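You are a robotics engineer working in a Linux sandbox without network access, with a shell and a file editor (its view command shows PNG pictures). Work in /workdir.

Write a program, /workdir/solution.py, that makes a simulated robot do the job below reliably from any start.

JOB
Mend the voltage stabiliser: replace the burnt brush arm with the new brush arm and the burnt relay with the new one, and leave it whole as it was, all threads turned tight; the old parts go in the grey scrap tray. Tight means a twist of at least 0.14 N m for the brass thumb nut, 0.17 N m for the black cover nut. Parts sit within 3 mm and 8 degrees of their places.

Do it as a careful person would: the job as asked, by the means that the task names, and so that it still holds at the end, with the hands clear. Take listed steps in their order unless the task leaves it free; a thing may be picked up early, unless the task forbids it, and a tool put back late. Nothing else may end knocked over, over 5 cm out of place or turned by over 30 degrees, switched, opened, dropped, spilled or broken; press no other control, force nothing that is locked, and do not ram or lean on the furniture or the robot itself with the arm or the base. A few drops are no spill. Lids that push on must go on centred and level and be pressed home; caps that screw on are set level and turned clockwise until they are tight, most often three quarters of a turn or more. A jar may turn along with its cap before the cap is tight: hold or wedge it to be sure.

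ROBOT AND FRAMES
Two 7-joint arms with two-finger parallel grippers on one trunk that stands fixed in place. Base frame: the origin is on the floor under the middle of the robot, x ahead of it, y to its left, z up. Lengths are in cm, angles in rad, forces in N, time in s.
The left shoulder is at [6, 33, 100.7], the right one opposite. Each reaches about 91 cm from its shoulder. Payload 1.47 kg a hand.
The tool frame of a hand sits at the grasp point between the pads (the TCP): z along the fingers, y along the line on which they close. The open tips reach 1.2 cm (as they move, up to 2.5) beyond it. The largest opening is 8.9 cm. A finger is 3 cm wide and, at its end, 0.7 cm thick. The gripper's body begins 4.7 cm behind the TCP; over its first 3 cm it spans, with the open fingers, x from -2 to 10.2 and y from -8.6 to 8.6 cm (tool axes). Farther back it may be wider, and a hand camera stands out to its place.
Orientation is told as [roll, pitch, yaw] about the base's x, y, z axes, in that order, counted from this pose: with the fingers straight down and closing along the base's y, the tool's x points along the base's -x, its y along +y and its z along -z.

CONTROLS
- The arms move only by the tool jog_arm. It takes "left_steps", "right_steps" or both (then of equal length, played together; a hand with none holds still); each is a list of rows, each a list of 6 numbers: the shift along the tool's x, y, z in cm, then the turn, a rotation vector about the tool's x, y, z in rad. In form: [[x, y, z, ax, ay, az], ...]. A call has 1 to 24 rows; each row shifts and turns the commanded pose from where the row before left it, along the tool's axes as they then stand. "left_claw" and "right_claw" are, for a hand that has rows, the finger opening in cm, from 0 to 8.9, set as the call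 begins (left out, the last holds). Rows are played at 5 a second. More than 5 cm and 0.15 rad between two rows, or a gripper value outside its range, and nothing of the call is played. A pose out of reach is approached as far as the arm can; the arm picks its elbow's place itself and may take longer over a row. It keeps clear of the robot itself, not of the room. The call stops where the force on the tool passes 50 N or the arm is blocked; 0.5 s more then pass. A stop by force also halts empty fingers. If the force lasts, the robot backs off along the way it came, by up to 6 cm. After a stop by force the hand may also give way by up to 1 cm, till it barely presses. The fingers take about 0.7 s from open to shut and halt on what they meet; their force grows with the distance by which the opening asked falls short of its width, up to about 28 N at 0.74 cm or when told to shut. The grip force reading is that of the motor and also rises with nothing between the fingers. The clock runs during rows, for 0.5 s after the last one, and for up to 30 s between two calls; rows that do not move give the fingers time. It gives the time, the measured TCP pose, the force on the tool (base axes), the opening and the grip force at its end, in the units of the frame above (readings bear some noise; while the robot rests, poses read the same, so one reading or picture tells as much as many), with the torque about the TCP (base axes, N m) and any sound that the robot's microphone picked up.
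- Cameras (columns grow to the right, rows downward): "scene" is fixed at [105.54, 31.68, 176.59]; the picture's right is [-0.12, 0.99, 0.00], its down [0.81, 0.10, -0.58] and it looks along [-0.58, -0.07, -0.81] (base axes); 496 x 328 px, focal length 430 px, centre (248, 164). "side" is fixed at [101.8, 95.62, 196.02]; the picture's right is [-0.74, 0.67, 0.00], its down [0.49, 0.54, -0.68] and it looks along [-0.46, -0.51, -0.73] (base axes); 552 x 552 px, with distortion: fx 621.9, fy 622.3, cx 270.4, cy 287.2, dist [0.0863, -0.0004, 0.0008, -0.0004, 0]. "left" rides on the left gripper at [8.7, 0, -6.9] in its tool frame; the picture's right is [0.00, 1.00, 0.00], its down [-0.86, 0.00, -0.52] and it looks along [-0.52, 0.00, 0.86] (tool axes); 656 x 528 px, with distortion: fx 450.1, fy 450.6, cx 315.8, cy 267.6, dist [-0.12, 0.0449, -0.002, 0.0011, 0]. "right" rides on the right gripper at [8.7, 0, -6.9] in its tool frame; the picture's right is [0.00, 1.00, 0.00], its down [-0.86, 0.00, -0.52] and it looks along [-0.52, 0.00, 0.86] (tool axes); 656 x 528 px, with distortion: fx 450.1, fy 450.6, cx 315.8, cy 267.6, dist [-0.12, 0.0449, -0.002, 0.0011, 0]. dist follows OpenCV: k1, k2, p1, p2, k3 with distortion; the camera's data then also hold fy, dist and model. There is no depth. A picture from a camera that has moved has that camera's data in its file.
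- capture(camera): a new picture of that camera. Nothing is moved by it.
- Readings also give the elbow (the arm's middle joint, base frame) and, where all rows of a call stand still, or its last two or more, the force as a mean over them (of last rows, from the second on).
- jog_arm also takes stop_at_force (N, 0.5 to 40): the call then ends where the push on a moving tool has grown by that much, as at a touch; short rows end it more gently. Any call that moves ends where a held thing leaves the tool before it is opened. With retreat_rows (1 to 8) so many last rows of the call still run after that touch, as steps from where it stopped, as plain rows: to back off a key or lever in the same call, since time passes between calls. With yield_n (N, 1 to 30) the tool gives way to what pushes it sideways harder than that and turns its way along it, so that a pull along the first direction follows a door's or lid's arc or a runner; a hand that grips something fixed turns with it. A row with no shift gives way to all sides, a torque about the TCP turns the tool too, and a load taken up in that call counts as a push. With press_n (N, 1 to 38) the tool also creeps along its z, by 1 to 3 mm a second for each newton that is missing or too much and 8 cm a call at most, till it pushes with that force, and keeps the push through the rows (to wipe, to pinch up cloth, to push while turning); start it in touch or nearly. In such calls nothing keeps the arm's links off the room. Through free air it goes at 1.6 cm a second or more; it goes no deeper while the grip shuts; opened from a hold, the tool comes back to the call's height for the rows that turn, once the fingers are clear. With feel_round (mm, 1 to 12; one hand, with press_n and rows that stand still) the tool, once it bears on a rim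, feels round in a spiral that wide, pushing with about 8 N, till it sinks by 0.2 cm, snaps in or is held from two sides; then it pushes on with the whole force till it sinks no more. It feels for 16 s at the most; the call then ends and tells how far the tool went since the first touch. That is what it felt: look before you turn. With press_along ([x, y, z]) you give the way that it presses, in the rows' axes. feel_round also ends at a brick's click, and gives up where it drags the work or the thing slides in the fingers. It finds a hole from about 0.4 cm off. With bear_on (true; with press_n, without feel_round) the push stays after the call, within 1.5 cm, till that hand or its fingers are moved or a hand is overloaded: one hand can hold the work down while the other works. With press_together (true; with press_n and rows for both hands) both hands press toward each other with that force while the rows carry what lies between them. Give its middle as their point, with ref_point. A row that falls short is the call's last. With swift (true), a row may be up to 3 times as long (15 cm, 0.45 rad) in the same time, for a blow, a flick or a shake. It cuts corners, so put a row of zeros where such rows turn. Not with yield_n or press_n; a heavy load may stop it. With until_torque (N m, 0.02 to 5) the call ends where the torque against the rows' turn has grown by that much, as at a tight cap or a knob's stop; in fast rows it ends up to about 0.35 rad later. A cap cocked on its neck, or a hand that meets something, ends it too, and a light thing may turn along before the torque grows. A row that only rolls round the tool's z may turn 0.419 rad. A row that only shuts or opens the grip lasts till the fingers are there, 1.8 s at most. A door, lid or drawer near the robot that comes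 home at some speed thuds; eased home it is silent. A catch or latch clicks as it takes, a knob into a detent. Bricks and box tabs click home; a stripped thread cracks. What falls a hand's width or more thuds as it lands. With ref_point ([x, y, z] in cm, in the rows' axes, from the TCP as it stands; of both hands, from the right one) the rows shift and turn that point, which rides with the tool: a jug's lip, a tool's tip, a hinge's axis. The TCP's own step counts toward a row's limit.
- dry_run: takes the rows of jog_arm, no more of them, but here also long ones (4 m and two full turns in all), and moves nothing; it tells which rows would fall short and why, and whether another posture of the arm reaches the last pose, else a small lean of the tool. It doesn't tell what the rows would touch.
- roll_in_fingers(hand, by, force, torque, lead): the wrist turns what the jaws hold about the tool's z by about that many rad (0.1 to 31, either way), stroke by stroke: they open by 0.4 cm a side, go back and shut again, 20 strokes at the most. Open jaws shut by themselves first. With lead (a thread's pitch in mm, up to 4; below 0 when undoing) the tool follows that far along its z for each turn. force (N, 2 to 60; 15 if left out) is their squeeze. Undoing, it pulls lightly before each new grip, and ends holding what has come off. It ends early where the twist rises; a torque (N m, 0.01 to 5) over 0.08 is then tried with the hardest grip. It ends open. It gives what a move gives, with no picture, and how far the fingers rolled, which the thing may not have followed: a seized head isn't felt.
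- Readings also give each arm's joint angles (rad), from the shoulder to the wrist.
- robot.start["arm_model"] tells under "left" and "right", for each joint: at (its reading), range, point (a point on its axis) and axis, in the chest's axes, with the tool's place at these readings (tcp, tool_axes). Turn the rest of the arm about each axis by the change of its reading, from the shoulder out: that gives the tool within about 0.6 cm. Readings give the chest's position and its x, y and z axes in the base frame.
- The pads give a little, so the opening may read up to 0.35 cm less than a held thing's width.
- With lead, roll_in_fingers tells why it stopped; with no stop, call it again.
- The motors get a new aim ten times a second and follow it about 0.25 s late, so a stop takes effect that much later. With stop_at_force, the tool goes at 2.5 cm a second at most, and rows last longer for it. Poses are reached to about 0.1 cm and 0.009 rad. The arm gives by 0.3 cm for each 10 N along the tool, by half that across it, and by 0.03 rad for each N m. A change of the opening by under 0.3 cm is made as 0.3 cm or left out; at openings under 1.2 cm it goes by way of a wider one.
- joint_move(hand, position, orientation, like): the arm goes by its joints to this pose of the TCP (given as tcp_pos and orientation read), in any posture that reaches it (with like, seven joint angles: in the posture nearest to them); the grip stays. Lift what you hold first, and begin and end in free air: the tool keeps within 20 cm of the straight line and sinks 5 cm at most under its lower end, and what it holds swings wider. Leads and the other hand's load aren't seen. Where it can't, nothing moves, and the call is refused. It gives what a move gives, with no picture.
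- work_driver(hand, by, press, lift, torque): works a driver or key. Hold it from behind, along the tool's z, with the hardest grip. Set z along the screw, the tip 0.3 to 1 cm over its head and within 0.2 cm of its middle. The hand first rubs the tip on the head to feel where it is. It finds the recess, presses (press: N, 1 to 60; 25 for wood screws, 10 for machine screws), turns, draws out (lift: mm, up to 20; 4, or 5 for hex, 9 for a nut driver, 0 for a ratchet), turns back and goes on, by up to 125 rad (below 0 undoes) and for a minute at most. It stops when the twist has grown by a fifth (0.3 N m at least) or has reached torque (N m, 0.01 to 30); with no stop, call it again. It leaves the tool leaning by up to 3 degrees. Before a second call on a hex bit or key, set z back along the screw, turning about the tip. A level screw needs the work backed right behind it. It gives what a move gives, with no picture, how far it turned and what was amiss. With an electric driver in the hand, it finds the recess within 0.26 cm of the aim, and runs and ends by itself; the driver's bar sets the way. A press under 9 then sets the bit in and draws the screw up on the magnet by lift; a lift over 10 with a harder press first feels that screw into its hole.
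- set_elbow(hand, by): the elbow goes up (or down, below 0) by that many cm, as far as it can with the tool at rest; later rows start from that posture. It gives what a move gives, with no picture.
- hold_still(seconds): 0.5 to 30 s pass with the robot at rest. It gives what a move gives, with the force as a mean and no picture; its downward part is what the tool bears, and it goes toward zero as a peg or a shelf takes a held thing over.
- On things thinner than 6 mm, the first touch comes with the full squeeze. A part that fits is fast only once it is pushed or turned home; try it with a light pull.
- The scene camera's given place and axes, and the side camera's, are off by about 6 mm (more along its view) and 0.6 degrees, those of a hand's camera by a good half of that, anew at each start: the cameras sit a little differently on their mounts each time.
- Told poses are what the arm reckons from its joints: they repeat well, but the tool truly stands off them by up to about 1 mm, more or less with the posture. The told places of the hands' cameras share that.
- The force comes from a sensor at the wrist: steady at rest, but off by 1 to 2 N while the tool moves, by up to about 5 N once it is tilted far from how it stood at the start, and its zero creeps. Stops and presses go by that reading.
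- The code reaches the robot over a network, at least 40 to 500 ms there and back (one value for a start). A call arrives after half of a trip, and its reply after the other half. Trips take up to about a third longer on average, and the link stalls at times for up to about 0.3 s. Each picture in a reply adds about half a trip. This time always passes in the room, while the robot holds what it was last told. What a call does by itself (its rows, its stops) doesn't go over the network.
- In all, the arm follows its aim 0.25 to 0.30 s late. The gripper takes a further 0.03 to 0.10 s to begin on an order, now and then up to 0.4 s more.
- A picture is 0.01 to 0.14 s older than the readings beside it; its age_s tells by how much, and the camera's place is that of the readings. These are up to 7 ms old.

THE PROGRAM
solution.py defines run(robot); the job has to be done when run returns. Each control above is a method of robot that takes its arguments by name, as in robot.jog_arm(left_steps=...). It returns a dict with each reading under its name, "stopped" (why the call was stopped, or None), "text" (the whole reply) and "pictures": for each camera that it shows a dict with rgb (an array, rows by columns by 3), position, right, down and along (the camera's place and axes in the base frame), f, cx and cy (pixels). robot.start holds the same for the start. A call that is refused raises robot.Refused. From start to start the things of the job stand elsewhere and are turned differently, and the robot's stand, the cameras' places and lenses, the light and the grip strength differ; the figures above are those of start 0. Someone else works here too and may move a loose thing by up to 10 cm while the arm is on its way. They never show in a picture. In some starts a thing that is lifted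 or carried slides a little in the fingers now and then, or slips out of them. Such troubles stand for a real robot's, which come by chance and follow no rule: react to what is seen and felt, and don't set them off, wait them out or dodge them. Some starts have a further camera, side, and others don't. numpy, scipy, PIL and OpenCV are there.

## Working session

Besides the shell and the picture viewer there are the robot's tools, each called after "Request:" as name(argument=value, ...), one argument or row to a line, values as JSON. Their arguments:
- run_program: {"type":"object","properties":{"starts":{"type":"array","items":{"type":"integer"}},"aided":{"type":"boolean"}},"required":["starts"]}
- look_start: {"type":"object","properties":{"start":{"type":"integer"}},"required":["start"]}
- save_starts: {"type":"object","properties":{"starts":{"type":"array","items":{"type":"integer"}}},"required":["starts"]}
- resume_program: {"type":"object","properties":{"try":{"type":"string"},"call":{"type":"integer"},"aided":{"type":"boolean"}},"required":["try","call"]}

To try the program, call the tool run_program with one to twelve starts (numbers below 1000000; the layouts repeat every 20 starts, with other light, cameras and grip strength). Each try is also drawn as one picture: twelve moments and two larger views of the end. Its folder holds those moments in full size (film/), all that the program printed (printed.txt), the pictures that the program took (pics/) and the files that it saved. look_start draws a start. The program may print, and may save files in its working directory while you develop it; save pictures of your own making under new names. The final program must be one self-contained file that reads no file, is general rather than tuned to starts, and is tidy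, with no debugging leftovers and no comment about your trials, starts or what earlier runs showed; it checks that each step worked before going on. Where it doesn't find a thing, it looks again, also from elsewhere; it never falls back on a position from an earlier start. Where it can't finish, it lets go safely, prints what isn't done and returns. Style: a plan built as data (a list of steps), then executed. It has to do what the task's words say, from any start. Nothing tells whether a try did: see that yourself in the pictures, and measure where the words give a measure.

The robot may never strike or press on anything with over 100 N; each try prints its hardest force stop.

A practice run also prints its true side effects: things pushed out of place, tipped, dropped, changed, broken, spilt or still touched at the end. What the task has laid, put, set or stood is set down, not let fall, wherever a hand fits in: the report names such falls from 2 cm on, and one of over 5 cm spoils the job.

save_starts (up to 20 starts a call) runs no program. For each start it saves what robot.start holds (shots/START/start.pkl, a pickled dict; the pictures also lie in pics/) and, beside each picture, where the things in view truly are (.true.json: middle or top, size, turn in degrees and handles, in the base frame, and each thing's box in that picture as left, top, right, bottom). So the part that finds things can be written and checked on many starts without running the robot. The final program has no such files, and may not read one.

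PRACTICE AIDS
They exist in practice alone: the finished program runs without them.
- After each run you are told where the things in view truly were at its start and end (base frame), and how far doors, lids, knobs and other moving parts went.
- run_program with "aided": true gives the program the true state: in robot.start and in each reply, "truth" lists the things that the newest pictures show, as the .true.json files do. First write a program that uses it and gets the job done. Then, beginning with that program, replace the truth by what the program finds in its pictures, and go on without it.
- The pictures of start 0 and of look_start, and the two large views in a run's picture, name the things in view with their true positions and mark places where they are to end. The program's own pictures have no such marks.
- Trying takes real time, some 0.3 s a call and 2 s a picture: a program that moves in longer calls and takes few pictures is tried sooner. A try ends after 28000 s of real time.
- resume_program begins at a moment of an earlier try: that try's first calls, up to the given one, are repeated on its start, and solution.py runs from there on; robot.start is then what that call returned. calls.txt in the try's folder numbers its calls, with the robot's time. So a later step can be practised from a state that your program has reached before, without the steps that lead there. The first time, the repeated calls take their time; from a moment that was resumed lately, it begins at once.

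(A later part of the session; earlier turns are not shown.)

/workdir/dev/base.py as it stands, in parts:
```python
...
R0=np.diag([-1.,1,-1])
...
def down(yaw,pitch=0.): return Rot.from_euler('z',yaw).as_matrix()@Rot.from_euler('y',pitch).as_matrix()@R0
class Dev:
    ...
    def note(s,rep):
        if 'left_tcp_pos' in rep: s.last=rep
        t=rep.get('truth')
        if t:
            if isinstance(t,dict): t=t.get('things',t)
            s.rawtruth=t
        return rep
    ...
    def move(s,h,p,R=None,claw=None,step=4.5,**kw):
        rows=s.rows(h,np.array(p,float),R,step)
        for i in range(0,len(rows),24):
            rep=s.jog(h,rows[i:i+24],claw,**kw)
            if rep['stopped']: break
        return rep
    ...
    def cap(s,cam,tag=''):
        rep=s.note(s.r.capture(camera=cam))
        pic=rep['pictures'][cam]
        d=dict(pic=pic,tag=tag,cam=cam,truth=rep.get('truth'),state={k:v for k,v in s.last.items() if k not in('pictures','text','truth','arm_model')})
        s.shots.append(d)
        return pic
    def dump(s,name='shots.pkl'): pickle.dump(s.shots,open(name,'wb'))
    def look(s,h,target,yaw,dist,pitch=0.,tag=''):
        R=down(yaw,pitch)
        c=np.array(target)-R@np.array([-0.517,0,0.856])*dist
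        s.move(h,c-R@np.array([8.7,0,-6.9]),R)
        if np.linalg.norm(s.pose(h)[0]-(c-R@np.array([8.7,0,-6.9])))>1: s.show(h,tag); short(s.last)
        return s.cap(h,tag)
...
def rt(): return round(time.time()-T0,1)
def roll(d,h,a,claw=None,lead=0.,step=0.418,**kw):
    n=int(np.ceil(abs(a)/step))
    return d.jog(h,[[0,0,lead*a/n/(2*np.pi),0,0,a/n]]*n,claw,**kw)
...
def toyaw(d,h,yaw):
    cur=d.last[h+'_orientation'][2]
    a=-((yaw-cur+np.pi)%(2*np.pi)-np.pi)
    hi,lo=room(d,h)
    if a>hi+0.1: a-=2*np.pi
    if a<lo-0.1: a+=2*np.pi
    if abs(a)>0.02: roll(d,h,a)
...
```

Request:
resume_program(
  try="runs/005_start0",
  call=122,
  aided=true,
)

```text
start 0: the program ran to its end; ended at 560 s after 159 calls; force stops 1, the hardest at 87 N; side effects: none; picture: runs/006_start0/film.png
truly, at the start (base frame, cm): voltage stabiliser middle [60.1, 28.0, 81.1], turned -65.0 degrees; new brush arm middle [63.4, 2.1, 77.6], turned -81.0 degrees; red steel cover middle [60.1, 28.0, 82.4], turned -65.0 degrees; new relay middle [69.3, 3.2, 78.9], turned -81.0 degrees; black cover nut middle [66.7, 23.3, 85.8], turned -65.0 degrees; black cover nut middle [53.5, 32.6, 85.8], turned -65.0 degrees; scrap top [64.7, -14.5, 76.4], turned -77.0 degrees; green spares tray middle [66.3, 2.7, 76.8], turned -81.0 degrees; grey scrap tray middle [64.7, -14.5, 77.4], turned -77.0 degrees
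truly, at the end (base frame, cm): voltage stabiliser middle [57.7, -4.2, 81.9], turned -60.0 degrees; new brush arm middle [66.9, -1.8, 77.5], turned -55.0 degrees; red steel cover middle [60.0, 62.1, 81.6], turned -90.0 degrees; new relay middle [70.9, 1.5, 78.9], turned -63.0 degrees; brass thumb nut middle [64.0, 45.0, 76.7], turned -119.0 degrees; black cover nut middle [58.0, 45.0, 76.8], turned 24.0 degrees; black cover nut middle [52.0, 45.0, 76.8], turned -142.0 degrees; burnt brush arm middle [50.2, 13.1, 76.6], turned -106.0 degrees; burnt relay middle [54.4, 4.8, 77.4], turned -65.0 degrees; scrap top [67.4, -17.4, 76.4], turned -74.0 degrees; green spares tray middle [68.2, 0.2, 76.8], turned -64.0 degrees; grey scrap tray middle [67.4, -17.4, 77.4], turned -74.0 degrees; steel parts dish middle [92.0, -8.0, 77.0], turned -90.0 degrees; white solvent dish middle [84.0, -19.0, 77.7], turned -90.0 degrees; soldering iron cord middle [87.1, 38.5, 76.7]; alcohol bottle middle [100.0, -19.5, 81.8], turned -90.0 degrees
truly, parts that move: iron temperature wheel turns from -125 (shut) to 125 (open) degrees: 25 at the start, 25 to 25 on the way, 25 at the end; tweezer leaf turns from 0 (shut) to 3 (open) degrees: 3.2 at the start, 3.2 to 3.2 on the way, 3.2 at the end; nipper handle turns from 0 (shut) to 30 (open) degrees: 29.8 at the start, 29.8 to 29.8 on the way, 29.8 at the end
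, 83.2]
lift t 440.2 l 61.32,23.47,83.76 o 0.0,0.005,-1.131 F -1.6,2.0,-16.3 T 0.01,0.08,0.0 w 2.08 J7 1.824 
     T voltage stabiliser [60.0, 28.2, 81.5] -65.0 3 [76.0, 87.0]
     T burnt relay [61.3, 23.4, 81.3] -65.0 1 [79.2, 83.4]
lift t 441.6 l 61.31,23.52,83.93 o 0.0,0.005,-1.131 F -1.4,2.5,-16.4 T 0.02,0.05,0.0 w 2.08 J7 1.826 
     T voltage stabiliser [60.0, 28.3, 81.6] -65.0 4 [76.0, 87.2]
     T burnt relay [61.3, 23.5, 81.5] -65.0 1 [79.4, 83.5]
lift t 442.9 l 61.27,23.55,84.09 o 0.0,0.007,-1.131 F -1.4,3.6,-16.9 T 0.01,0.02,-0.03 w 2.08 J7 1.827 
     T voltage stabiliser [59.9, 28.4, 81.7] -65.0 5 [76.0, 87.4]
     T burnt relay [61.3, 23.5, 81.7] -65.0 1 [79.6, 83.7]
lift t 444.3 l 61.26,23.6,84.26 o 0.0,0.005,-1.133 F -1.1,3.5,-17.5 T 0.03,0.02,-0.04 w 2.08 J7 1.827 
     T voltage stabiliser [59.9, 28.4, 81.8] -65.0 5 [75.9, 87.6]
     T burnt relay [61.3, 23.6, 81.8] -65.0 1 [79.7, 83.9]
put burnt relay t 468.7 l 54.05,6.07,80.53 o 0.009,-0.003,-1.131 F 0.2,0.2,0.5 T -0.07,0.03,0.01 w 2.13 J7 2.164 stopped in row 24 (left hand): the force on the tool changed by as muc
     T burnt relay [54.5, 5.4, 77.5] -88.0 86 [75.9, 79.1]
     T burnt relay [54.5, 5.4, 77.4] -64.0 90 [76.0, 78.8]
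empty t 524.8 l 61.27,24.35,88.13 o -0.037,0.066,-0.789 F -0.5,-0.2,-0.2 T 0.0,-0.04,0.0 w 8.89 J7 -3.061 
  >> left hand out of reach, approached as far as the arm can: row 8 (row 8: joint 7 at its end (1 is at the shoulder); short by 0.5 cm and 0.087 rad) | left joints allow a turn about the tool's z of: [0.0, -6.109] | stops so far: 1, the hardest at 87 N
empty t 526.7 l 61.32,24.44,88.17 o -0.035,0.068,-0.787 F -0.1,0.3,-0.3 T -0.06,0.01,0.01 w 8.89 J7 -3.061 
  >> left hand out of reach, approached as far as the arm can: row 1 (row 1: joint 7 at its end (1 is at the shoulder); short by 1.6 cm and 0.122 rad) | left joints allow a turn about the tool's z of: [0.0, -6.109] | stops so far: 1, the hardest at 87 N
G t 537.3 r 65.76,2.55,87.95 o -0.017,-0.007,0.146 F -9.2,-5.9,18.7 T -0.75,-0.01,-0.39 w 8.97 J7 -2.845 
  >> right joints allow a turn about the tool's z of: [6.109, -0.175] | stops so far: 1, the hardest at 87 N
G t 558.7 r 65.89,4.14,86.13 o 0.0,-0.113,-1.419 F -0.2,-0.7,0.0 T 0.11,0.0,-0.01 w 8.89 J7 -1.23 
  >> right hand out of reach, approached as far as the arm can: row 2 (row 2: the arm is stretched; short by 1.0 cm and 0.122 rad) | right joints allow a turn about the tool's z of: [4.363, -1.92] | stops so far: 1, the hardest at 87 N
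641.6
```

```bash
cd /workdir/runs/006_start0; cut -c1-220 printed.txt | head -66
```

```text
at brass t 275.2 l 59.34,30.53,85.45 o 0.005,0.003,-1.131 F -0.6,0.0,0.0 T 0.0,-0.09,0.01 w 3.07 J7 1.66 
turn t 284.4 l 59.39,30.46,85.48 o -0.002,-0.004,-0.208 F -0.7,-2.1,-2.2 T -0.01,-0.03,0.03 w 2.08 J7 2.485 
     T brass thumb nut [59.4, 30.5, 83.4] -119.0 0 [82.7, 84.2]
turn t 294.5 l 59.39,30.46,85.68 o 0.0,-0.005,-0.204 F -0.2,-2.0,-3.6 T -0.2,-0.06,0.03 w 2.21 J7 2.489 
     T brass thumb nut [59.4, 30.5, 83.5] -170.0 0 [82.7, 84.2]
turn t 305.4 l 59.35,30.44,85.83 o 0.0,-0.002,-0.211 F 0.3,-0.5,-3.0 T -0.04,-0.04,0.02 w 2.13 J7 2.494 
     T brass thumb nut [59.4, 30.5, 83.5] 135.0 0 [82.8, 84.3]
pull t 306.9 l 59.35,30.44,85.83 o 0.002,-0.002,-0.215 F 0.2,0.0,-5.8 T 0.0,-0.08,0.02 w 2.13 J7 2.492 
turn t 318.2 l 59.41,30.46,85.89 o -0.002,-0.003,-0.22 F 0.0,-2.4,-3.8 T -0.05,-0.04,0.01 w 2.21 J7 2.491 
     T brass thumb nut [59.4, 30.5, 83.6] 83.0 0 [82.9, 84.4]
pull t 319.8 l 59.41,30.46,85.89 o -0.002,-0.003,-0.22 F 2.1,-2.3,-7.6 T -0.07,-0.08,0.01 w 2.21 J7 2.489 
turn t 331.5 l 59.37,30.48,86.04 o -0.002,-0.003,-0.215 F -0.6,0.6,-3.0 T -0.06,-0.01,0.02 w 2.16 J7 2.501 
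     T brass thumb nut [59.4, 30.5, 83.7] 32.0 0 [82.9, 84.4]
pull t 333.2 l 59.37,30.48,86.04 o -0.002,-0.003,-0.218 F 1.0,0.5,-8.2 T -0.04,-0.06,0.03 w 2.16 J7 2.499 
turn t 344.5 l 59.41,30.44,86.17 o 0.002,-0.003,-0.217 F 0.1,-1.8,-3.1 T -0.2,0.01,0.01 w 2.16 J7 2.51 
     T brass thumb nut [59.4, 30.5, 83.8] -18.0 0 [83.0, 84.5]
pull t 346.0 l 59.41,30.45,86.17 o -0.002,-0.006,-0.215 F 2.5,-2.0,-7.2 T -0.14,-0.02,-0.01 w 2.16 J7 2.51 
turn t 357.1 l 59.37,30.46,86.33 o 0.001,-0.005,-0.218 F 0.3,0.7,-2.6 T -0.07,-0.06,0.01 w 2.21 J7 2.515 
     T brass thumb nut [59.4, 30.5, 83.8] -68.0 0 [83.1, 84.6]
pull t 358.8 l 59.37,30.46,86.33 o 0.0,-0.005,-0.222 F 0.3,0.8,-5.6 T -0.07,-0.08,0.02 w 2.21 J7 2.513 
turn t 370.4 l 59.39,30.51,86.52 o 0.003,-0.004,-0.218 F -0.4,0.1,-0.8 T -0.02,-0.04,0.0 w 2.13 J7 2.524 
     T brass thumb nut [59.4, 30.5, 84.0] -119.0 2 [83.2, 84.8]
pull t 372.0 l 59.38,30.48,86.71 o 0.003,-0.002,-0.222 F -0.3,0.3,-0.5 T -0.05,-0.03,0.0 w 2.13 J7 2.524 
put brass t 382.0 l 64.02,45.03,79.28 o 0.0,0.0,-0.222 F -0.2,0.2,-0.2 T -0.04,-0.05,0.01 w 2.13 J7 2.239 stopped in row 9 (left hand): the force on the tool changed by as much
     T brass thumb nut [64.0, 45.0, 76.8] -119.0 1 [76.0, 77.5]
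     T brass thumb nut [64.0, 45.0, 76.7] -119.0 0 [76.0, 77.5]
at arm t 394.9 l 60.07,28.88,84.36 o 0.0,0.0,-1.136 F -0.1,-0.2,-0.4 T 0.02,-0.01,0.0 w 2.83 J7 1.724 
grip arm t 397.2 l 60.07,28.91,84.36 o 0.002,0.0,-1.136 F -0.1,-0.2,-0.4 T 0.01,-0.01,0.0 w 1.61 J7 1.724 
lift t 399.3 l 60.05,28.92,84.8 o 0.002,-0.002,-1.136 F 0.3,0.7,-0.5 T -0.11,0.06,-0.01 w 1.61 J7 1.728 
     T burnt brush arm [60.0, 29.1, 82.3] -65.0 1 [81.4, 83.1]
lift t 400.8 l 60.05,28.94,85.2 o 0.002,0.0,-1.136 F -0.4,-0.1,-0.2 T 0.0,-0.05,-0.01 w 1.61 J7 1.733 
     T burnt brush arm [60.0, 29.1, 82.7] -65.0 1 [81.8, 83.5]
lift t 402.2 l 60.04,28.94,85.57 o 0.002,0.0,-1.136 F 0.1,0.1,-0.4 T -0.03,0.02,0.0 w 1.61 J7 1.737 
     T burnt brush arm [60.0, 29.1, 83.0] -65.0 1 [82.2, 83.9]
lift t 403.5 l 60.01,28.94,86.01 o 0.002,0.0,-1.136 F 0.1,0.3,-0.4 T -0.05,0.02,-0.01 w 1.61 J7 1.742 
     T burnt brush arm [60.0, 29.1, 83.5] -65.0 1 [82.6, 84.3]
lift t 404.9 l 60.1,28.98,86.41 o 0.0,0.0,-1.136 F 0.1,0.5,-0.2 T -0.09,0.02,-0.01 w 1.61 J7 1.745 
     T burnt brush arm [60.0, 29.1, 83.9] -65.0 1 [83.1, 84.7]
lift t 406.5 l 60.07,28.96,86.84 o 0.002,-0.002,-1.136 F -0.3,0.2,-0.5 T -0.05,-0.04,0.0 w 1.61 J7 1.751 
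     T burnt brush arm [60.0, 29.1, 84.3] -65.0 1 [83.5, 85.1]
put burnt brush t 416.2 l 52.02,13.95,79.36 o 0.0,0.0,-1.136 F -0.1,0.4,0.5 T -0.08,0.0,0.0 w 1.61 J7 2.018 stopped in row 11 (left hand): the force on the tool changed by as muc
     T burnt brush arm [52.0, 14.1, 76.8] -65.0 1 [76.0, 77.6]
     T burnt brush arm [51.9, 14.2, 76.6] -65.0 9 [75.4, 77.7]
at relay t 428.0 l 61.45,23.4,83.03 o -0.002,0.0,-1.134 F -0.4,0.3,-0.1 T -0.06,-0.05,0.01 w 3.33 J7 1.81 
grip relay t 430.2 l 61.41,23.35,83.02 o -0.004,0.002,-1.134 F -2.7,0.9,0.6 T -0.08,0.0,0.01 w 2.13 J7 1.812 
lift t 431.6 l 61.4,23.34,83.02 o -0.002,0.002,-1.134 F -0.3,0.6,-2.6 T -0.07,-0.08,0.01 w 2.13 J7 1.813 
     T voltage stabiliser [60.1, 28.0, 81.1] -65.0 0 [76.0, 86.2]
     T burnt relay [61.4, 23.3, 80.6] -65.0 1 [78.5, 82.6]
lift t 433.0 l 61.4,23.34,83.02 o -0.002,0.002,-1.134 F 1.2,0.3,-8.0 T -0.06,-0.11,0.0 w 2.13 J7 1.813 
     T voltage stabiliser [60.1, 28.0, 81.1] -65.0 0 [76.0, 86.2]
     T burnt relay [61.4, 23.3, 80.6] -65.0 1 [78.5, 82.6]
lift t 434.4 l 61.39,23.34,83.03 o -0.002,0.0,-1.134 F 1.4,0.0,-13.7 T -0.07,-0.15,0.01 w 2.08 J7 1.813 
     T voltage stabiliser [60.1, 28.0, 81.1] -65.0 0 [76.0, 86.2]
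     T burnt relay [61.4, 23.3, 80.6] -65.0 1 [78.5, 82.6]
lift t 435.8 l 61.37,23.35,83.24 o -0.002,0.0,-1.134 F 1.0,0.4,-15.8 T -0.05,-0.01,0.01 w 2.08 J7 1.815 
     T voltage stabiliser [60.1, 28.0, 81.2] -65.0 1 [76.0, 86.4]
     T burnt relay [61.4, 23.3, 80.8] -65.0 1 [78.7, 82.8]
lift t 437.2 l 61.37,23.41,83.35 o -0.006,0.002,-1.134 F -1.3,-0.3,-15.9 T -0.09,0.06,0.01 w 2.08 J7 1.815 
     T voltage stabiliser [60.0, 28.1, 81.3] -65.0 1 [76.0, 86.6]
     T burnt relay [61.4, 23.3, 80.9] -65.0 1 [78.8, 83.0]
lift t 438.8 l 61.35,23.43,83.55 o -0.002,0.005,-1.133 F -1.0,1.8,-16.3 T -0.01,0.06,0.0 w 2.08 J7 1.822 
     T voltage stabiliser [60.0, 28.1, 81.4] -65.0 2 [76.0, 86.8]
     T burnt relay [61.4, 23.4, 81.1] -65.0 1 [79.0, 83.2]
lift t 440.2 l 61.32,23.47,83.76 o 0.0,0.005,-1.131 F -1.6,2.0,-16.3 T 0.01,0.08,0.0 w 2.08 J7 1.824 
     T voltage stabiliser [60.0, 28.2, 81.5] -65.0 3 [76.0, 87.0]
     T burnt relay [61.3, 23.4, 81.3] -65.0 1 [79.2, 83.4]
```

```bash
cd /workdir/dev; python3 - <<'EOF'
import pickle
S=pickle.load(open('../runs/006_start0/shots.pkl','rb'))
print([(i,s['tag']) for i,s in enumerate(S)])
from PIL import Image,ImageDraw
def mont(idx,name,cols=3,crop=None):
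    ims=[]
    for i in idx:
        im=Image.fromarray(S[i]['pic']['rgb'])
        if crop: im=im.crop(crop)
        ImageDraw.Draw(im).text((3,3),f"{i} {S[i]['tag']}",fill=(255,255,0)); ims.append(im)
    w,h=ims[0].size
    W=Image.new('RGB',(w*cols,h*((len(ims)+cols-1)//cols)))
    for k,im in enumerate(ims): W.paste(im,(k%cols*w,k//cols*h))
    W.save(name)
mont([1,3,5,7,8,9,10,11,14],'../pics/m.png',3,(100,100,556,528))
EOF
```

```text
[(0, 'above brass'), (1, 'at brass'), (2, 'brass off'), (3, 'held brass'), (4, 'held brass'), (5, 'above arm'), (6, 'at arm'), (7, 'grip arm'), (8, 'held burnt brush'), (9, 'held burnt brush'), (10, 'above relay'), (11, 'at relay'), (12, 'relay out'), (13, 'held burnt relay'), (14, 'held burnt relay'), (15, 'old'), (16, 'old'), (17, 'old'), (18, 'old'), (19, 'old'), (20, 'empty'), (21, 'empty'), (22, 'empty'), (23, 'empty'), (24, 'empty'), (25, 'empty'), (26, 'G'), (27, 'G'), (28, 'G'), (29, 'G'), (30, 'G'), (31, 'G'), (32, 'G')]
```

View /workdir/pics/m.png

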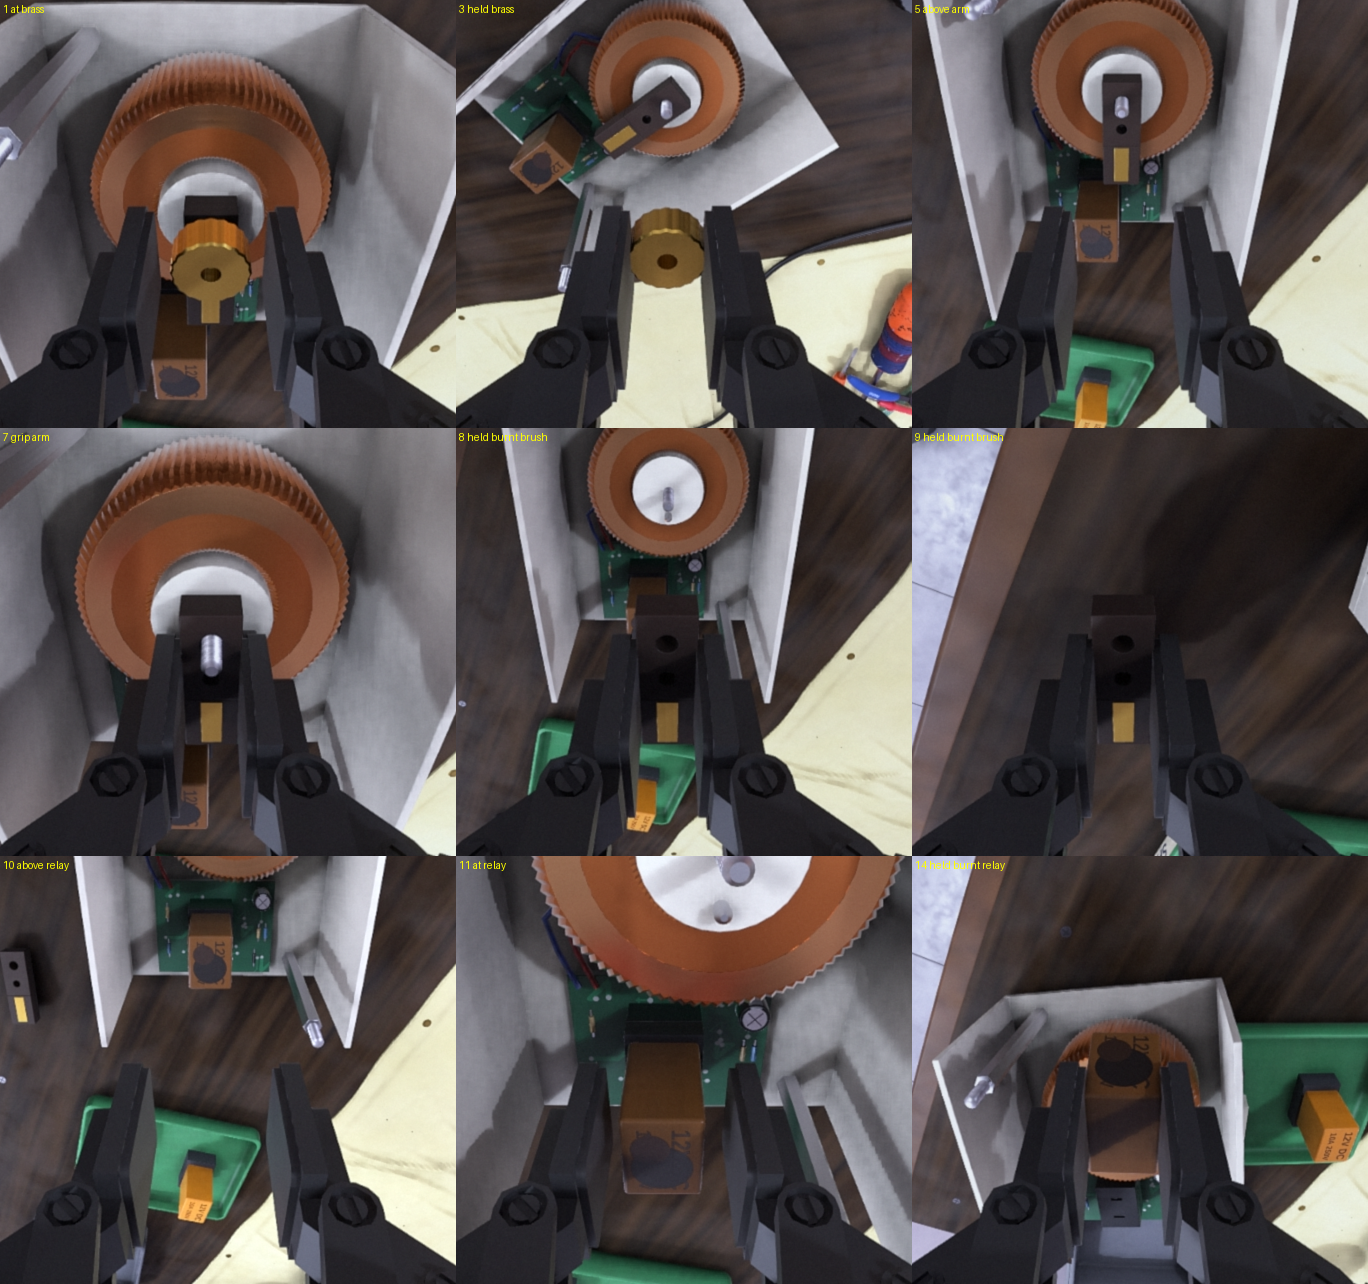

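```bash
cd /workdir/dev; cat > mp.py <<'EOF'
import pickle,sys
from PIL import Image,ImageDraw
def mont(S,idx,name='/workdir/pics/m.png',cols=3,crop=None,scale=1):
    if isinstance(S,str): S=pickle.load(open(S,'rb'))
    ims=[]
    for i in idx:
        im=Image.fromarray(S[i]['pic']['rgb'])
        if crop: im=im.crop(crop)
        if scale!=1: im=im.resize((int(im.width*scale),int(im.height*scale)),Image.BICUBIC)
        ImageDraw.Draw(im).text((3,3),f"{i} {S[i]['tag']}",fill=(255,255,0)); ims.append(im)
    w,h=ims[0].size
    W=Image.new('RGB',(w*cols,h*((len(ims)+cols-1)//cols)))
    for k,im in enumerate(ims): W.paste(im,(k%cols*w,k//cols*h))
    W.save(name)
EOF
python3 -c "
from mp import *
mont('../runs/006_start0/shots.pkl',[15,17,19,26,27,28,29,30,31],crop=(100,70,556,450))"
```

```text
(no output)
```

View /workdir/pics/m.png

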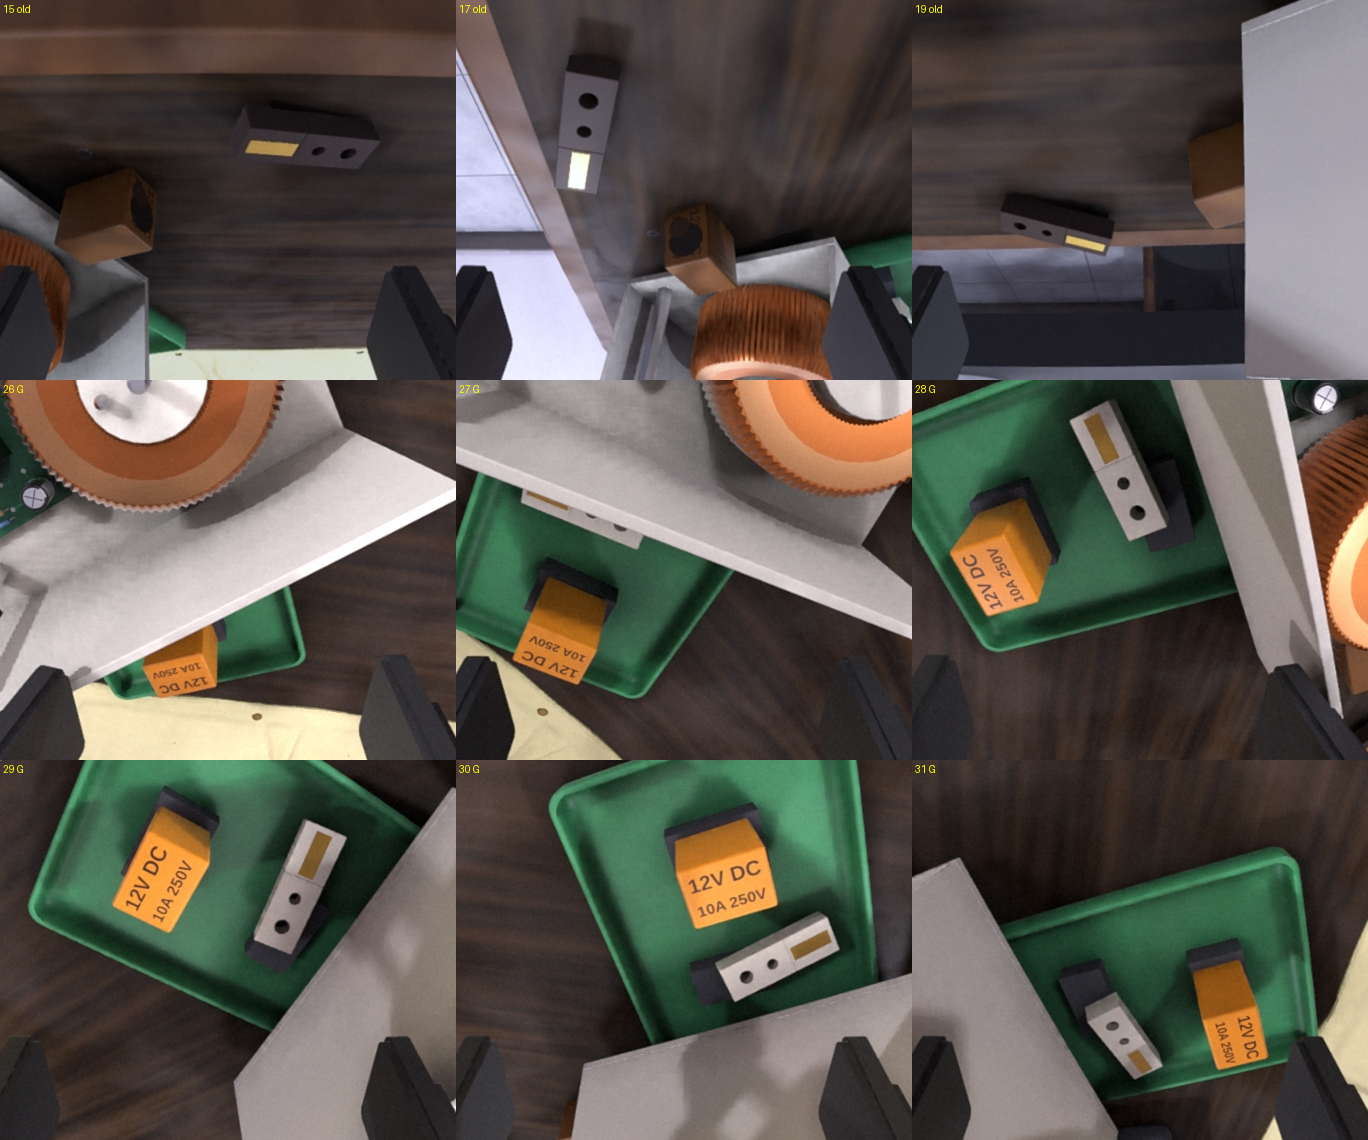

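```bash
cd /workdir/dev && cat > kin.py <<'EOF'
def rot(v):
    """Rotation matrix of a rotation vector."""
    return cv2.Rodrigues(np.asarray(v, float))[0]


def rotvec(R):
    return Rotation.from_matrix(R).as_rotvec()


def rot_z(a):
    c, s = np.cos(a), np.sin(a)
    return np.array([[c, -s, 0], [s, c, 0], [0, 0, 1.0]])


def wrap(a):
    return (a + np.pi) % (2 * np.pi) - np.pi


class Linkage:
    """Kinematics of one arm, from the robot's own arm model."""

    def __init__(self, model, chest):
        self.at = np.array(model["at"])
        self.limits = np.array(model["range"])
        self.points = np.array(model["point"]) + chest
        self.axes = np.array(model["axis"])
        self.axes /= np.linalg.norm(self.axes, axis=1)[:, None]
        self.tcp = np.array(model["tcp"]) + chest
        self.tool = np.array(model["tool_axes"]).T
        self.shoulder = self.points[0]
        self.sign = np.sign(self.axes[0, 2])

    def forward(self, q):
        R, t, points, axes = np.eye(3), np.zeros(3), [], []
        for p, a, d in zip(self.points, self.axes, np.asarray(q) - self.at):
            points.append(R @ p + t)
            axes.append(R @ a)
            step = rot(a * d)
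            t = t + R @ (p - step @ p)
            R = R @ step
        return R @ self.tcp + t, R @ self.tool, np.array(points), np.array(axes)

    def solve(self, p, R, swivel=0.0):
        """Joint angles for a pose with the elbow up, or None where there are none."""
        wrist = p - 24.7 * R[:, 2] - self.shoulder
        q = np.array([self.sign * np.arctan2(wrist[1], wrist[0]), 0.3, swivel, 1.9, 0, 1.1, 0])
        lean = np.arctan2(R[:2, 2] @ wrist[:2] / np.linalg.norm(wrist[:2]), -R[2, 2])
        q[5] += lean
        _, now, _, axes = self.forward(q)
        q[6] = np.arctan2(np.cross(now[:, 0], R[:, 0]) @ axes[6], now[:, 0] @ R[:, 0])
        free = [0, 1, 3, 4, 5, 6]
        for _ in range(40):
            at, now, points, axes = self.forward(q)
            error = np.r_[(p - at) / 30, cv2.Rodrigues(R @ now.T)[0].ravel()]
            if np.abs(error).max() < 5e-4:
                q[6] = wrap(q[6])
                inside = (q > self.limits[:, 0] + 0.04) & (q < self.limits[:, 1] - 0.04)
                return q if inside.all() else None
            J = np.c_[np.cross(axes, at - points) / 30, axes][free].T
            q[free] += np.clip(np.linalg.solve(J.T @ J + 1e-4 * np.eye(6), J.T @ error), -0.4, 0.4)
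            q[3] = min(q[3], 2.6)
        return None
EOF
cat > hdr.py <<'EOF'
import numpy as np, cv2
from scipy.spatial.transform import Rotation
EOF
cat hdr.py kin.py base.py > t.py; cat >> t.py <<'EOF'
st=pickle.load(open('../shots/0/start.pkl','rb'))
for h in ('left','right'):
    L=Linkage(st['arm_model'][h],np.array(st['chest position']))
    print(L.forward(st[h+'_joint angles'])[0], st[h+'_tcp_pos'])
    t=time.time()
    for z in (79,88,95,100):
        for r in np.arange(75,50,-0.25):
            q=L.solve(L.shoulder*[1,1,0]+[r,0,z],down(2.0))
            if q is not None: print(h,z,r,q.round(2)); break
    print(time.time()-t)
    print(L.solve(np.array([55,50,78.5]),down(0.)))
EOF
python3 t.py
cat > e6.py <<'EOF'
def canon(d,K,h,p,R):
    q=K[h].solve(np.array(p,float),R)
    if q is None: print('no ik',h,p); return False
    o=Rot.from_matrix(R@R0).as_euler('xyz')
    try:
        r=d.note(d.r.joint_move(hand=h,position=[float(x) for x in p],orientation=[float(x) for x in o],like=[float(x) for x in q]))
    except d.r.Refused as e:
        print('refused',h,e); return False
    print('jm',h,'t',r['time'],np.round(np.array(r[h+'_joint angles'])-q,2),np.round(np.array(r[h+'_tcp_pos'])-p,2)); 
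    return True
def run(robot):
    print('wall',time.time()%10000)
    d=Dev(robot); st=robot.start
    K={h:Linkage(st['arm_model'][h],np.array(st['chest position'])) for h in('left','right')}
    tr={t['name']:t for t in st['truth']}
    canon(d,K,'right',[44,-20,106],down(0.0)); d.cap('right','survey')
    canon(d,K,'left',[44,24,106],down(-0.6)); d.cap('left','survey'); d.cap('scene','survey')
    for s in d.shots:
        for t in s['truth']: tr[t['name']]=t
    S=np.array(tr['voltage stabiliser']['centre']); G=np.array(tr['green spares tray']['centre']); X=np.array(tr['scrap']['top'])
    h='right'
    az=np.arctan2(X[1]+33,X[0]-6)
    toyaw(d,h,az-0.3); d.look(h,X,az-0.3,28,0,'scrap')
    az=np.arctan2(G[1]+33,G[0]-6)
    for y in (az-0.3,az-1.8): toyaw(d,h,y); d.look(h,G+[0,0,2],y,21,0,'tray')
    canon(d,K,'right',[30,-50,105],down(-1.2))
    h='left'
    az=np.arctan2(S[1]-33,S[0]-6)
    d.move(h,[S[0],S[1],97.5],down(az-0.5))
    for k in range(4):
        d.cap(h,'cal'); 
        if k<3: roll(d,h,np.pi/2)
    d.move(h,[S[0],S[1],92]); d.cap(h,'cal')
    roll(d,h,-np.pi); d.cap(h,'cal')
    print('J',d.last['left_joint angles'])
    print('wall',time.time()%10000,rt())
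    d.dump()
EOF
cat hdr.py kin.py base.py e6.py > ../solution.py
```

```text
[ 23.37162589  69.04627408 106.75150299] [23.4, 69.06, 106.75]
left 79 72.25 [ 0.    1.27  0.    0.54 -0.    1.33 -1.14]
left 88 71.25 [ 0.    1.14  0.    0.52 -0.    1.48 -1.14]
left 95 69.5 [ 0.    1.03  0.    0.53 -0.    1.59 -1.14]
left 100 67.75 [ 0.    0.95  0.    0.52 -0.    1.67 -1.14]
0.42817068099975586
[-3.33702425e-01  4.26842181e-01  0.00000000e+00  2.04407452e+00
 -2.18824574e-05  6.70591823e-01  2.80771829e+00]
[ 39.17495194  -2.67422994 106.5163496 ] [39.08, -2.66, 106.44]
right 79 72.25 [ 0.    1.27  0.    0.55 -0.    1.33  1.14]
right 88 71.25 [ 0.    1.14  0.    0.52 -0.    1.48  1.14]
right 95 69.5 [ 0.    1.02  0.    0.53 -0.    1.58  1.14]
right 100 67.75 [ 0.    0.94  0.    0.53 -0.    1.67  1.14]
0.4270286560058594
None
```

Request:
run_program(
  starts=[0,4,21,42,68,97],
  aided=true,
)

```text
start 0: the program ran to its end; ended at 43 s after 26 calls; force stops 0; side effects: none; picture: runs/007_start0/film.png
truly, at the start (base frame, cm): voltage stabiliser middle [60.1, 28.0, 81.1], turned -65.0 degrees; new brush arm middle [63.4, 2.1, 77.6], turned -81.0 degrees; red steel cover middle [60.1, 28.0, 82.4], turned -65.0 degrees; new relay middle [69.3, 3.2, 78.9], turned -81.0 degrees; black cover nut middle [66.7, 23.3, 85.8], turned -65.0 degrees; black cover nut middle [53.5, 32.6, 85.8], turned -65.0 degrees; scrap top [64.7, -14.5, 76.4], turned -77.0 degrees; green spares tray middle [66.3, 2.7, 76.8], turned -81.0 degrees; grey scrap tray middle [64.7, -14.5, 77.4], turned -77.0 degrees
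truly, at the end (base frame, cm): voltage stabiliser middle [60.1, 28.0, 81.1], turned -65.0 degrees; new brush arm middle [63.4, 2.1, 77.6], turned -81.0 degrees; red steel cover middle [60.1, 28.0, 82.4], turned -65.0 degrees; new relay middle [69.3, 3.2, 78.9], turned -81.0 degrees; black cover nut middle [66.7, 23.3, 85.8], turned -65.0 degrees; black cover nut middle [53.5, 32.6, 85.8], turned -65.0 degrees; scrap top [64.7, -14.5, 76.4], turned -77.0 degrees; green spares tray middle [66.3, 2.7, 76.8], turned -81.0 degrees; soldering iron cord middle [87.1, 38.5, 76.7]; large screwdriver middle [96.0, 43.5, 77.1], turned -15.0 degrees
truly, parts that move: nipper handle turns from 0 (shut) to 30 (open) degrees: 29.8 at the start, 29.8 to 29.8 on the way, 29.8 at the end
wall 2544.685473203659
jm right t 1.9 [ 0.01  0.   -0.01 -0.   -0.    0.    0.  ] [-0.02  0.01 -0.03]
jm left t 5.8 [-0.  0.  0.  0.  0. -0.  0.] [ 0.04 -0.01 -0.01]
jm right t 26.9 [ 0. -0.  0.  0. -0. -0.  0.] [-0.07  0.   -0.06]
J [0.112, 0.281, -0.021, 1.822, 0.005, 1.037, 1.065]
wall 2580.083286046982 35.5

start 4: the program ran to its end; ended at 43 s after 27 calls; force stops 0; side effects: none; picture: runs/007_start4/film.png
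truly, at the start (base frame, cm): voltage stabiliser middle [68.2, 7.5, 81.1], turned -88.0 degrees; new brush arm middle [67.3, -13.1, 77.6], turned -72.0 degrees; red steel cover middle [68.2, 7.5, 82.4], turned -88.0 degrees; new relay middle [73.0, -11.1, 78.9], turned -72.0 degrees; black cover nut middle [72.5, 0.7, 85.8], turned -88.0 degrees; black cover nut middle [63.9, 14.3, 85.8], turned -88.0 degrees; scrap top [65.5, -28.4, 76.4], turned -89.0 degrees; green spares tray middle [70.1, -12.0, 76.8], turned -72.0 degrees; grey scrap tray middle [65.5, -28.4, 77.4], turned -89.0 degrees
truly, at the end (base frame, cm): voltage stabiliser middle [68.2, 7.5, 81.1], turned -88.0 degrees; new brush arm middle [67.3, -13.1, 77.6], turned -72.0 degrees; red steel cover middle [68.2, 7.5, 82.4], turned -88.0 degrees; new relay middle [73.0, -11.1, 78.9], turned -72.0 degrees; black cover nut middle [72.5, 0.7, 85.8], turned -88.0 degrees; black cover nut middle [63.9, 14.3, 85.8], turned -88.0 degrees; scrap top [65.5, -28.4, 76.4], turned -89.0 degrees; green spares tray middle [70.1, -12.0, 76.8], turned -72.0 degrees; soldering iron cord middle [92.1, 23.5, 76.7]; large screwdriver middle [101.0, 28.5, 77.1], turned -15.0 degrees; grey scrap tray middle [65.5, -28.4, 77.4], turned -89.0 degrees; small screwdriver middle [103.3, 24.2, 76.7], turned -18.0 degrees; nipper handle middle [101.5, 29.0, 77.8], turned to 29.8 degrees (shut 0.0, open 30.0); wire nippers middle [100.8, 33.7, 76.7], turned 5.0 degrees; steel parts dish middle [97.0, -23.0, 77.0], turned -90.0 degrees
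truly, parts that move: nipper handle turns from 0 (shut) to 30 (open) degrees: 29.8 at the start, 29.8 to 29.8 on the way, 29.8 at the end
wall 2561.922520875931
jm right t 1.6 [ 0.01 -0.   -0.01 -0.   -0.    0.    0.  ] [-0.02 -0.02  0.01]
jm left t 9.1 [-0.03 -0.    0.03  0.    0.01 -0.01 -0.01] [-0.02 -0.02 -0.01]
jm right t 28.4 [-0. -0.  0.  0.  0. -0. -0.] [-0.01  0.02 -0.01]
J [0.255, 0.805, 0.246, 1.021, -0.176, 1.339, 1.152]
wall 2597.708422899246 35.8

start 21: the program ran to its end; ended at 39 s after 26 calls; force stops 0; side effects: none; picture: runs/007_start21/film.png
truly, at the start (base frame, cm): voltage stabiliser middle [62.2, 39.0, 81.1], turned -134.0 degrees; new brush arm middle [59.8, 5.3, 77.6], turned -90.0 degrees; red steel cover middle [62.2, 39.0, 82.4], turned -134.0 degrees; new relay middle [65.8, 5.5, 78.9], turned -90.0 degrees; black cover nut middle [60.1, 31.2, 85.8], turned -134.0 degrees; black cover nut middle [64.2, 46.8, 85.8], turned -134.0 degrees; scrap top [68.7, -13.1, 76.4], turned -114.0 degrees
truly, at the end (base frame, cm): voltage stabiliser middle [62.2, 39.0, 81.1], turned -134.0 degrees; new brush arm middle [59.8, 5.3, 77.6], turned -90.0 degrees; red steel cover middle [62.2, 39.0, 82.4], turned -134.0 degrees; new relay middle [65.8, 5.5, 78.9], turned -90.0 degrees; black cover nut middle [60.1, 31.2, 85.8], turned -134.0 degrees; black cover nut middle [64.2, 46.8, 85.8], turned -134.0 degrees; scrap top [68.7, -13.1, 76.4], turned -114.0 degrees; soldering iron cord middle [87.1, 38.5, 76.7]; large screwdriver middle [96.0, 43.5, 77.1], turned -15.0 degrees; green spares tray middle [62.8, 5.5, 76.8], turned -90.0 degrees; wire nippers middle [95.8, 48.7, 76.7], turned 5.0 degrees;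 nipper handle middle [96.5, 44.0, 77.8], turned to 29.8 degrees (shut 0.0, open 30.0); small screwdriver middle [98.3, 39.2, 76.7], turned -18.0 degrees; black meter lead middle [92.3, 63.1, 76.3]; tweezer leaf middle [95.2, 63.0, 76.9], turned to 3.2 degrees (shut 0.0, open 3.0); black test probe middle [100.9, 53.9, 76.6], turned 10.0 degrees
truly, parts that move: nipper handle turns from 0 (shut) to 30 (open) degrees: 29.8 at the start, 29.8 to 29.8 on the way, 29.8 at the end; iron temperature wheel turns from -125 (shut) to 125 (open) degrees: 25 at the start, 25 to 25 on the way, 25 at the end; tweezer leaf turns from 0 (shut) to 3 (open) degrees: 3.2 at the start, 3.2 to 3.2 on the way, 3.2 at the end
wall 2545.7645058631897
jm right t 1.8 [ 0.01  0.   -0.01 -0.   -0.    0.   -0.  ] [ 0.04 -0.04  0.01]
jm left t 4.9 [-0.01  0.    0.    0.   -0.   -0.   -0.  ] [ 0.02 -0.05  0.  ]
jm right t 24.5 [ 0.01 -0.   -0.01  0.   -0.   -0.   -0.  ] [-0.05 -0.09 -0.01]
J [-0.024, 0.358, -0.094, 1.712, 0.04, 1.073, 1.049]
wall 2578.8577558994293 33.1

start 42: the program ran to its end; ended at 34 s after 27 calls; force stops 0; side effects: none; picture: runs/007_start42/film.png
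truly, at the start (base frame, cm): voltage stabiliser middle [51.7, 10.1, 81.1], turned -20.0 degrees; new brush arm middle [50.2, -11.5, 77.6], turned -83.0 degrees; red steel cover middle [51.7, 10.1, 82.4], turned -20.0 degrees; new relay middle [56.1, -10.7, 78.9], turned -83.0 degrees; black cover nut middle [59.7, 11.5, 85.8], turned -20.0 degrees; black cover nut middle [43.8, 8.7, 85.8], turned -20.0 degrees; scrap top [56.7, -27.1, 76.4], turned -97.0 degrees; green spares tray middle [53.1, -11.0, 76.8], turned -83.0 degrees; grey scrap tray middle [56.7, -27.1, 77.4], turned -97.0 degrees
truly, at the end (base frame, cm): voltage stabiliser middle [51.7, 10.1, 81.1], turned -20.0 degrees; new brush arm middle [50.2, -11.5, 77.6], turned -83.0 degrees; red steel cover middle [51.7, 10.1, 82.4], turned -20.0 degrees; new relay middle [56.1, -10.7, 78.9], turned -83.0 degrees; black cover nut middle [59.7, 11.5, 85.8], turned -20.0 degrees; black cover nut middle [43.8, 8.7, 85.8], turned -20.0 degrees; scrap top [56.7, -27.1, 76.4], turned -97.0 degrees; green spares tray middle [53.1, -11.0, 76.8], turned -83.0 degrees; soldering iron cord middle [77.1, 23.5, 76.7]; large screwdriver middle [86.0, 28.5, 77.1], turned -15.0 degrees; grey scrap tray middle [56.7, -27.1, 77.4], turned -97.0 degrees; small screwdriver middle [88.3, 24.2, 76.7], turned -18.0 degrees; nipper handle middle [86.5, 29.0, 77.8], turned to 29.8 degrees (shut 0.0, open 30.0); wire nippers middle [85.8, 33.7, 76.7], turned 5.0 degrees
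truly, parts that move: nipper handle turns from 0 (shut) to 30 (open) degrees: 29.8 at the start, 29.8 to 29.8 on the way, 29.8 at the end
wall 2545.610637664795
jm right t 1.5 [ 0.01 -0.   -0.   -0.   -0.    0.    0.  ] [ 0.01 -0.03 -0.05]
jm left t 8.2 [-0.02  0.    0.02 -0.    0.    0.   -0.  ] [ 0.06 -0.01  0.04]
jm right t 24.3 [ 0.02 -0.   -0.01  0.01 -0.01 -0.    0.01] [-0.05  0.01 -0.06]
J [0.332, 0.182, 0.14, 1.962, -0.026, 0.995, 1.096]
wall 2576.1423287391663 30.6

start 68: the program ran to its end; ended at 33 s after 27 calls; force stops 0; side effects: none; picture: runs/007_start68/film.png
truly, at the start (base frame, cm): voltage stabiliser middle [44.4, 3.6, 81.1], turned -51.0 degrees; new brush arm middle [52.5, -14.9, 77.6], turned -96.0 degrees; red steel cover middle [44.4, 3.6, 82.4], turned -51.0 degrees; new relay middle [58.5, -15.5, 78.9], turned -96.0 degrees; black cover nut middle [51.9, 0.6, 85.8], turned -51.0 degrees; black cover nut middle [36.9, 6.5, 85.8], turned -51.0 degrees; scrap top [48.0, -32.7, 76.4], turned -111.0 degrees; grey scrap tray middle [48.0, -32.7, 77.4], turned -111.0 degrees; green spares tray middle [55.5, -15.1, 76.8], turned -96.0 degrees
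truly, at the end (base frame, cm): voltage stabiliser middle [44.4, 3.6, 81.1], turned -51.0 degrees; new brush arm middle [52.5, -14.9, 77.6], turned -96.0 degrees; red steel cover middle [44.4, 3.6, 82.4], turned -51.0 degrees; new relay middle [58.5, -15.5, 78.9], turned -96.0 degrees; black cover nut middle [51.9, 0.6, 85.8], turned -51.0 degrees; black cover nut middle [36.9, 6.5, 85.8], turned -51.0 degrees; scrap top [48.0, -32.7, 76.4], turned -111.0 degrees; green spares tray middle [55.5, -15.1, 76.8], turned -96.0 degrees; soldering iron cord middle [72.1, 18.5, 76.7]; grey scrap tray middle [48.0, -32.7, 77.4], turned -111.0 degrees; large screwdriver middle [81.0, 23.5, 77.1], turned -15.0 degrees; small screwdriver middle [83.3, 19.2, 76.7], turned -18.0 degrees; nipper handle middle [81.5, 24.0, 77.8], turned to 29.8 degrees (shut 0.0, open 30.0)
truly, parts that move: nipper handle turns from 0 (shut) to 30 (open) degrees: 29.8 at the start, 29.8 to 29.8 on the way, 29.8 at the end
wall 2545.2575306892395
jm right t 2.0 [ 0.01  0.   -0.01 -0.   -0.    0.    0.01] [-0.02  0.04 -0.04]
jm left t 8.7 [-0.01 -0.    0.01  0.    0.    0.   -0.01] [-0.02 -0.01  0.  ]
jm right t 23.8 [-0.01 -0.    0.   -0.    0.    0.   -0.01] [-0.05 -0.01  0.  ]
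J [0.45, 0.094, 0.209, 2.072, -0.026, 0.974, 1.096]
wall 2575.5043210983276 30.3

start 97: the program ran to its end; ended at 38 s after 27 calls; force stops 0; side effects: none; picture: runs/007_start97/film.png
truly, at the start (base frame, cm): voltage stabiliser middle [57.4, 12.0, 81.1], turned -141.0 degrees; new brush arm middle [60.4, -8.7, 77.6], turned -92.0 degrees; red steel cover middle [57.4, 12.0, 82.4], turned -141.0 degrees; new relay middle [66.4, -8.7, 78.9], turned -92.0 degrees; black cover nut middle [54.5, 4.5, 85.8], turned -141.0 degrees; black cover nut middle [60.2, 19.6, 85.8], turned -141.0 degrees; scrap top [58.1, -24.3, 76.4], turned -112.0 degrees; grey scrap tray middle [58.1, -24.3, 77.4], turned -112.0 degrees; green spares tray middle [63.4, -8.6, 76.8], turned -92.0 degrees
truly, at the end (base frame, cm): voltage stabiliser middle [57.4, 12.0, 81.1], turned -141.0 degrees; new brush arm middle [60.4, -8.7, 77.6], turned -92.0 degrees; red steel cover middle [57.4, 12.0, 82.4], turned -141.0 degrees; new relay middle [66.4, -8.7, 78.9], turned -92.0 degrees; black cover nut middle [54.5, 4.5, 85.8], turned -141.0 degrees; black cover nut middle [60.2, 19.6, 85.8], turned -141.0 degrees; scrap top [58.1, -24.3, 76.4], turned -112.0 degrees; green spares tray middle [63.4, -8.6, 76.8], turned -92.0 degrees; soldering iron cord middle [82.1, 28.5, 76.7]; large screwdriver middle [91.0, 33.5, 77.1], turned -15.0 degrees; grey scrap tray middle [58.1, -24.3, 77.4], turned -112.0 degrees; small screwdriver middle [93.3, 29.2, 76.7], turned -18.0 degrees; nipper handle middle [91.5, 34.0, 77.8], turned to 29.8 degrees (shut 0.0, open 30.0); wire nippers middle [90.8, 38.7, 76.7], turned 5.0 degrees; steel parts dish middle [87.0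, -18.0, 77.0], turned -90.0 degrees
truly, parts that move: nipper handle turns from 0 (shut) to 30 (open) degrees: 29.8 at the start, 29.8 to 29.8 on the way, 29.8 at the end
wall 2560.113778114319
jm right t 1.5 [ 0. -0. -0. -0. -0.  0. -0.] [-0.04 -0.05 -0.02]
jm left t 8.5 [-0.01  0.    0.01 -0.    0.    0.   -0.  ] [-0.01  0.03  0.03]
jm right t 25.1 [ 0.01 -0.   -0.    0.   -0.   -0.    0.  ] [-0.02  0.   -0.05]
J [0.26, 0.323, 0.141, 1.766, -0.049, 1.052, 1.105]
wall 2593.269053697586 33.2
```

```bash
cd /workdir/runs; ls; grep -H wall */printed.txt
```

```text
002_start0
003_start0
004_start0
005_start0
006_start0
007_start0
007_start21
007_start4
007_start42
007_start68
007_start97
007_start0/printed.txt:wall 2544.685473203659
007_start0/printed.txt:wall 2580.083286046982 35.5
007_start21/printed.txt:wall 2545.7645058631897
007_start21/printed.txt:wall 2578.8577558994293 33.1
007_start4/printed.txt:wall 2561.922520875931
007_start4/printed.txt:wall 2597.708422899246 35.8
007_start42/printed.txt:wall 2545.610637664795
007_start42/printed.txt:wall 2576.1423287391663 30.6
007_start68/printed.txt:wall 2545.2575306892395
007_start68/printed.txt:wall 2575.5043210983276 30.3
007_start97/printed.txt:wall 2560.113778114319
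007_start97/printed.txt:wall 2593.269053697586 33.2
```

```bash
cd /workdir/dev; python3 -c "
from mp import *
S=[]
for s in (4,21,42,68,97):
    A=pickle.load(open(f'../runs/007_start{s}/shots.pkl','rb')); S+=[A[i] for i in (0,1,3,4,7)]
mont(S,range(len(S)),cols=5,scale=0.6)"
```

```text
(no output)
```

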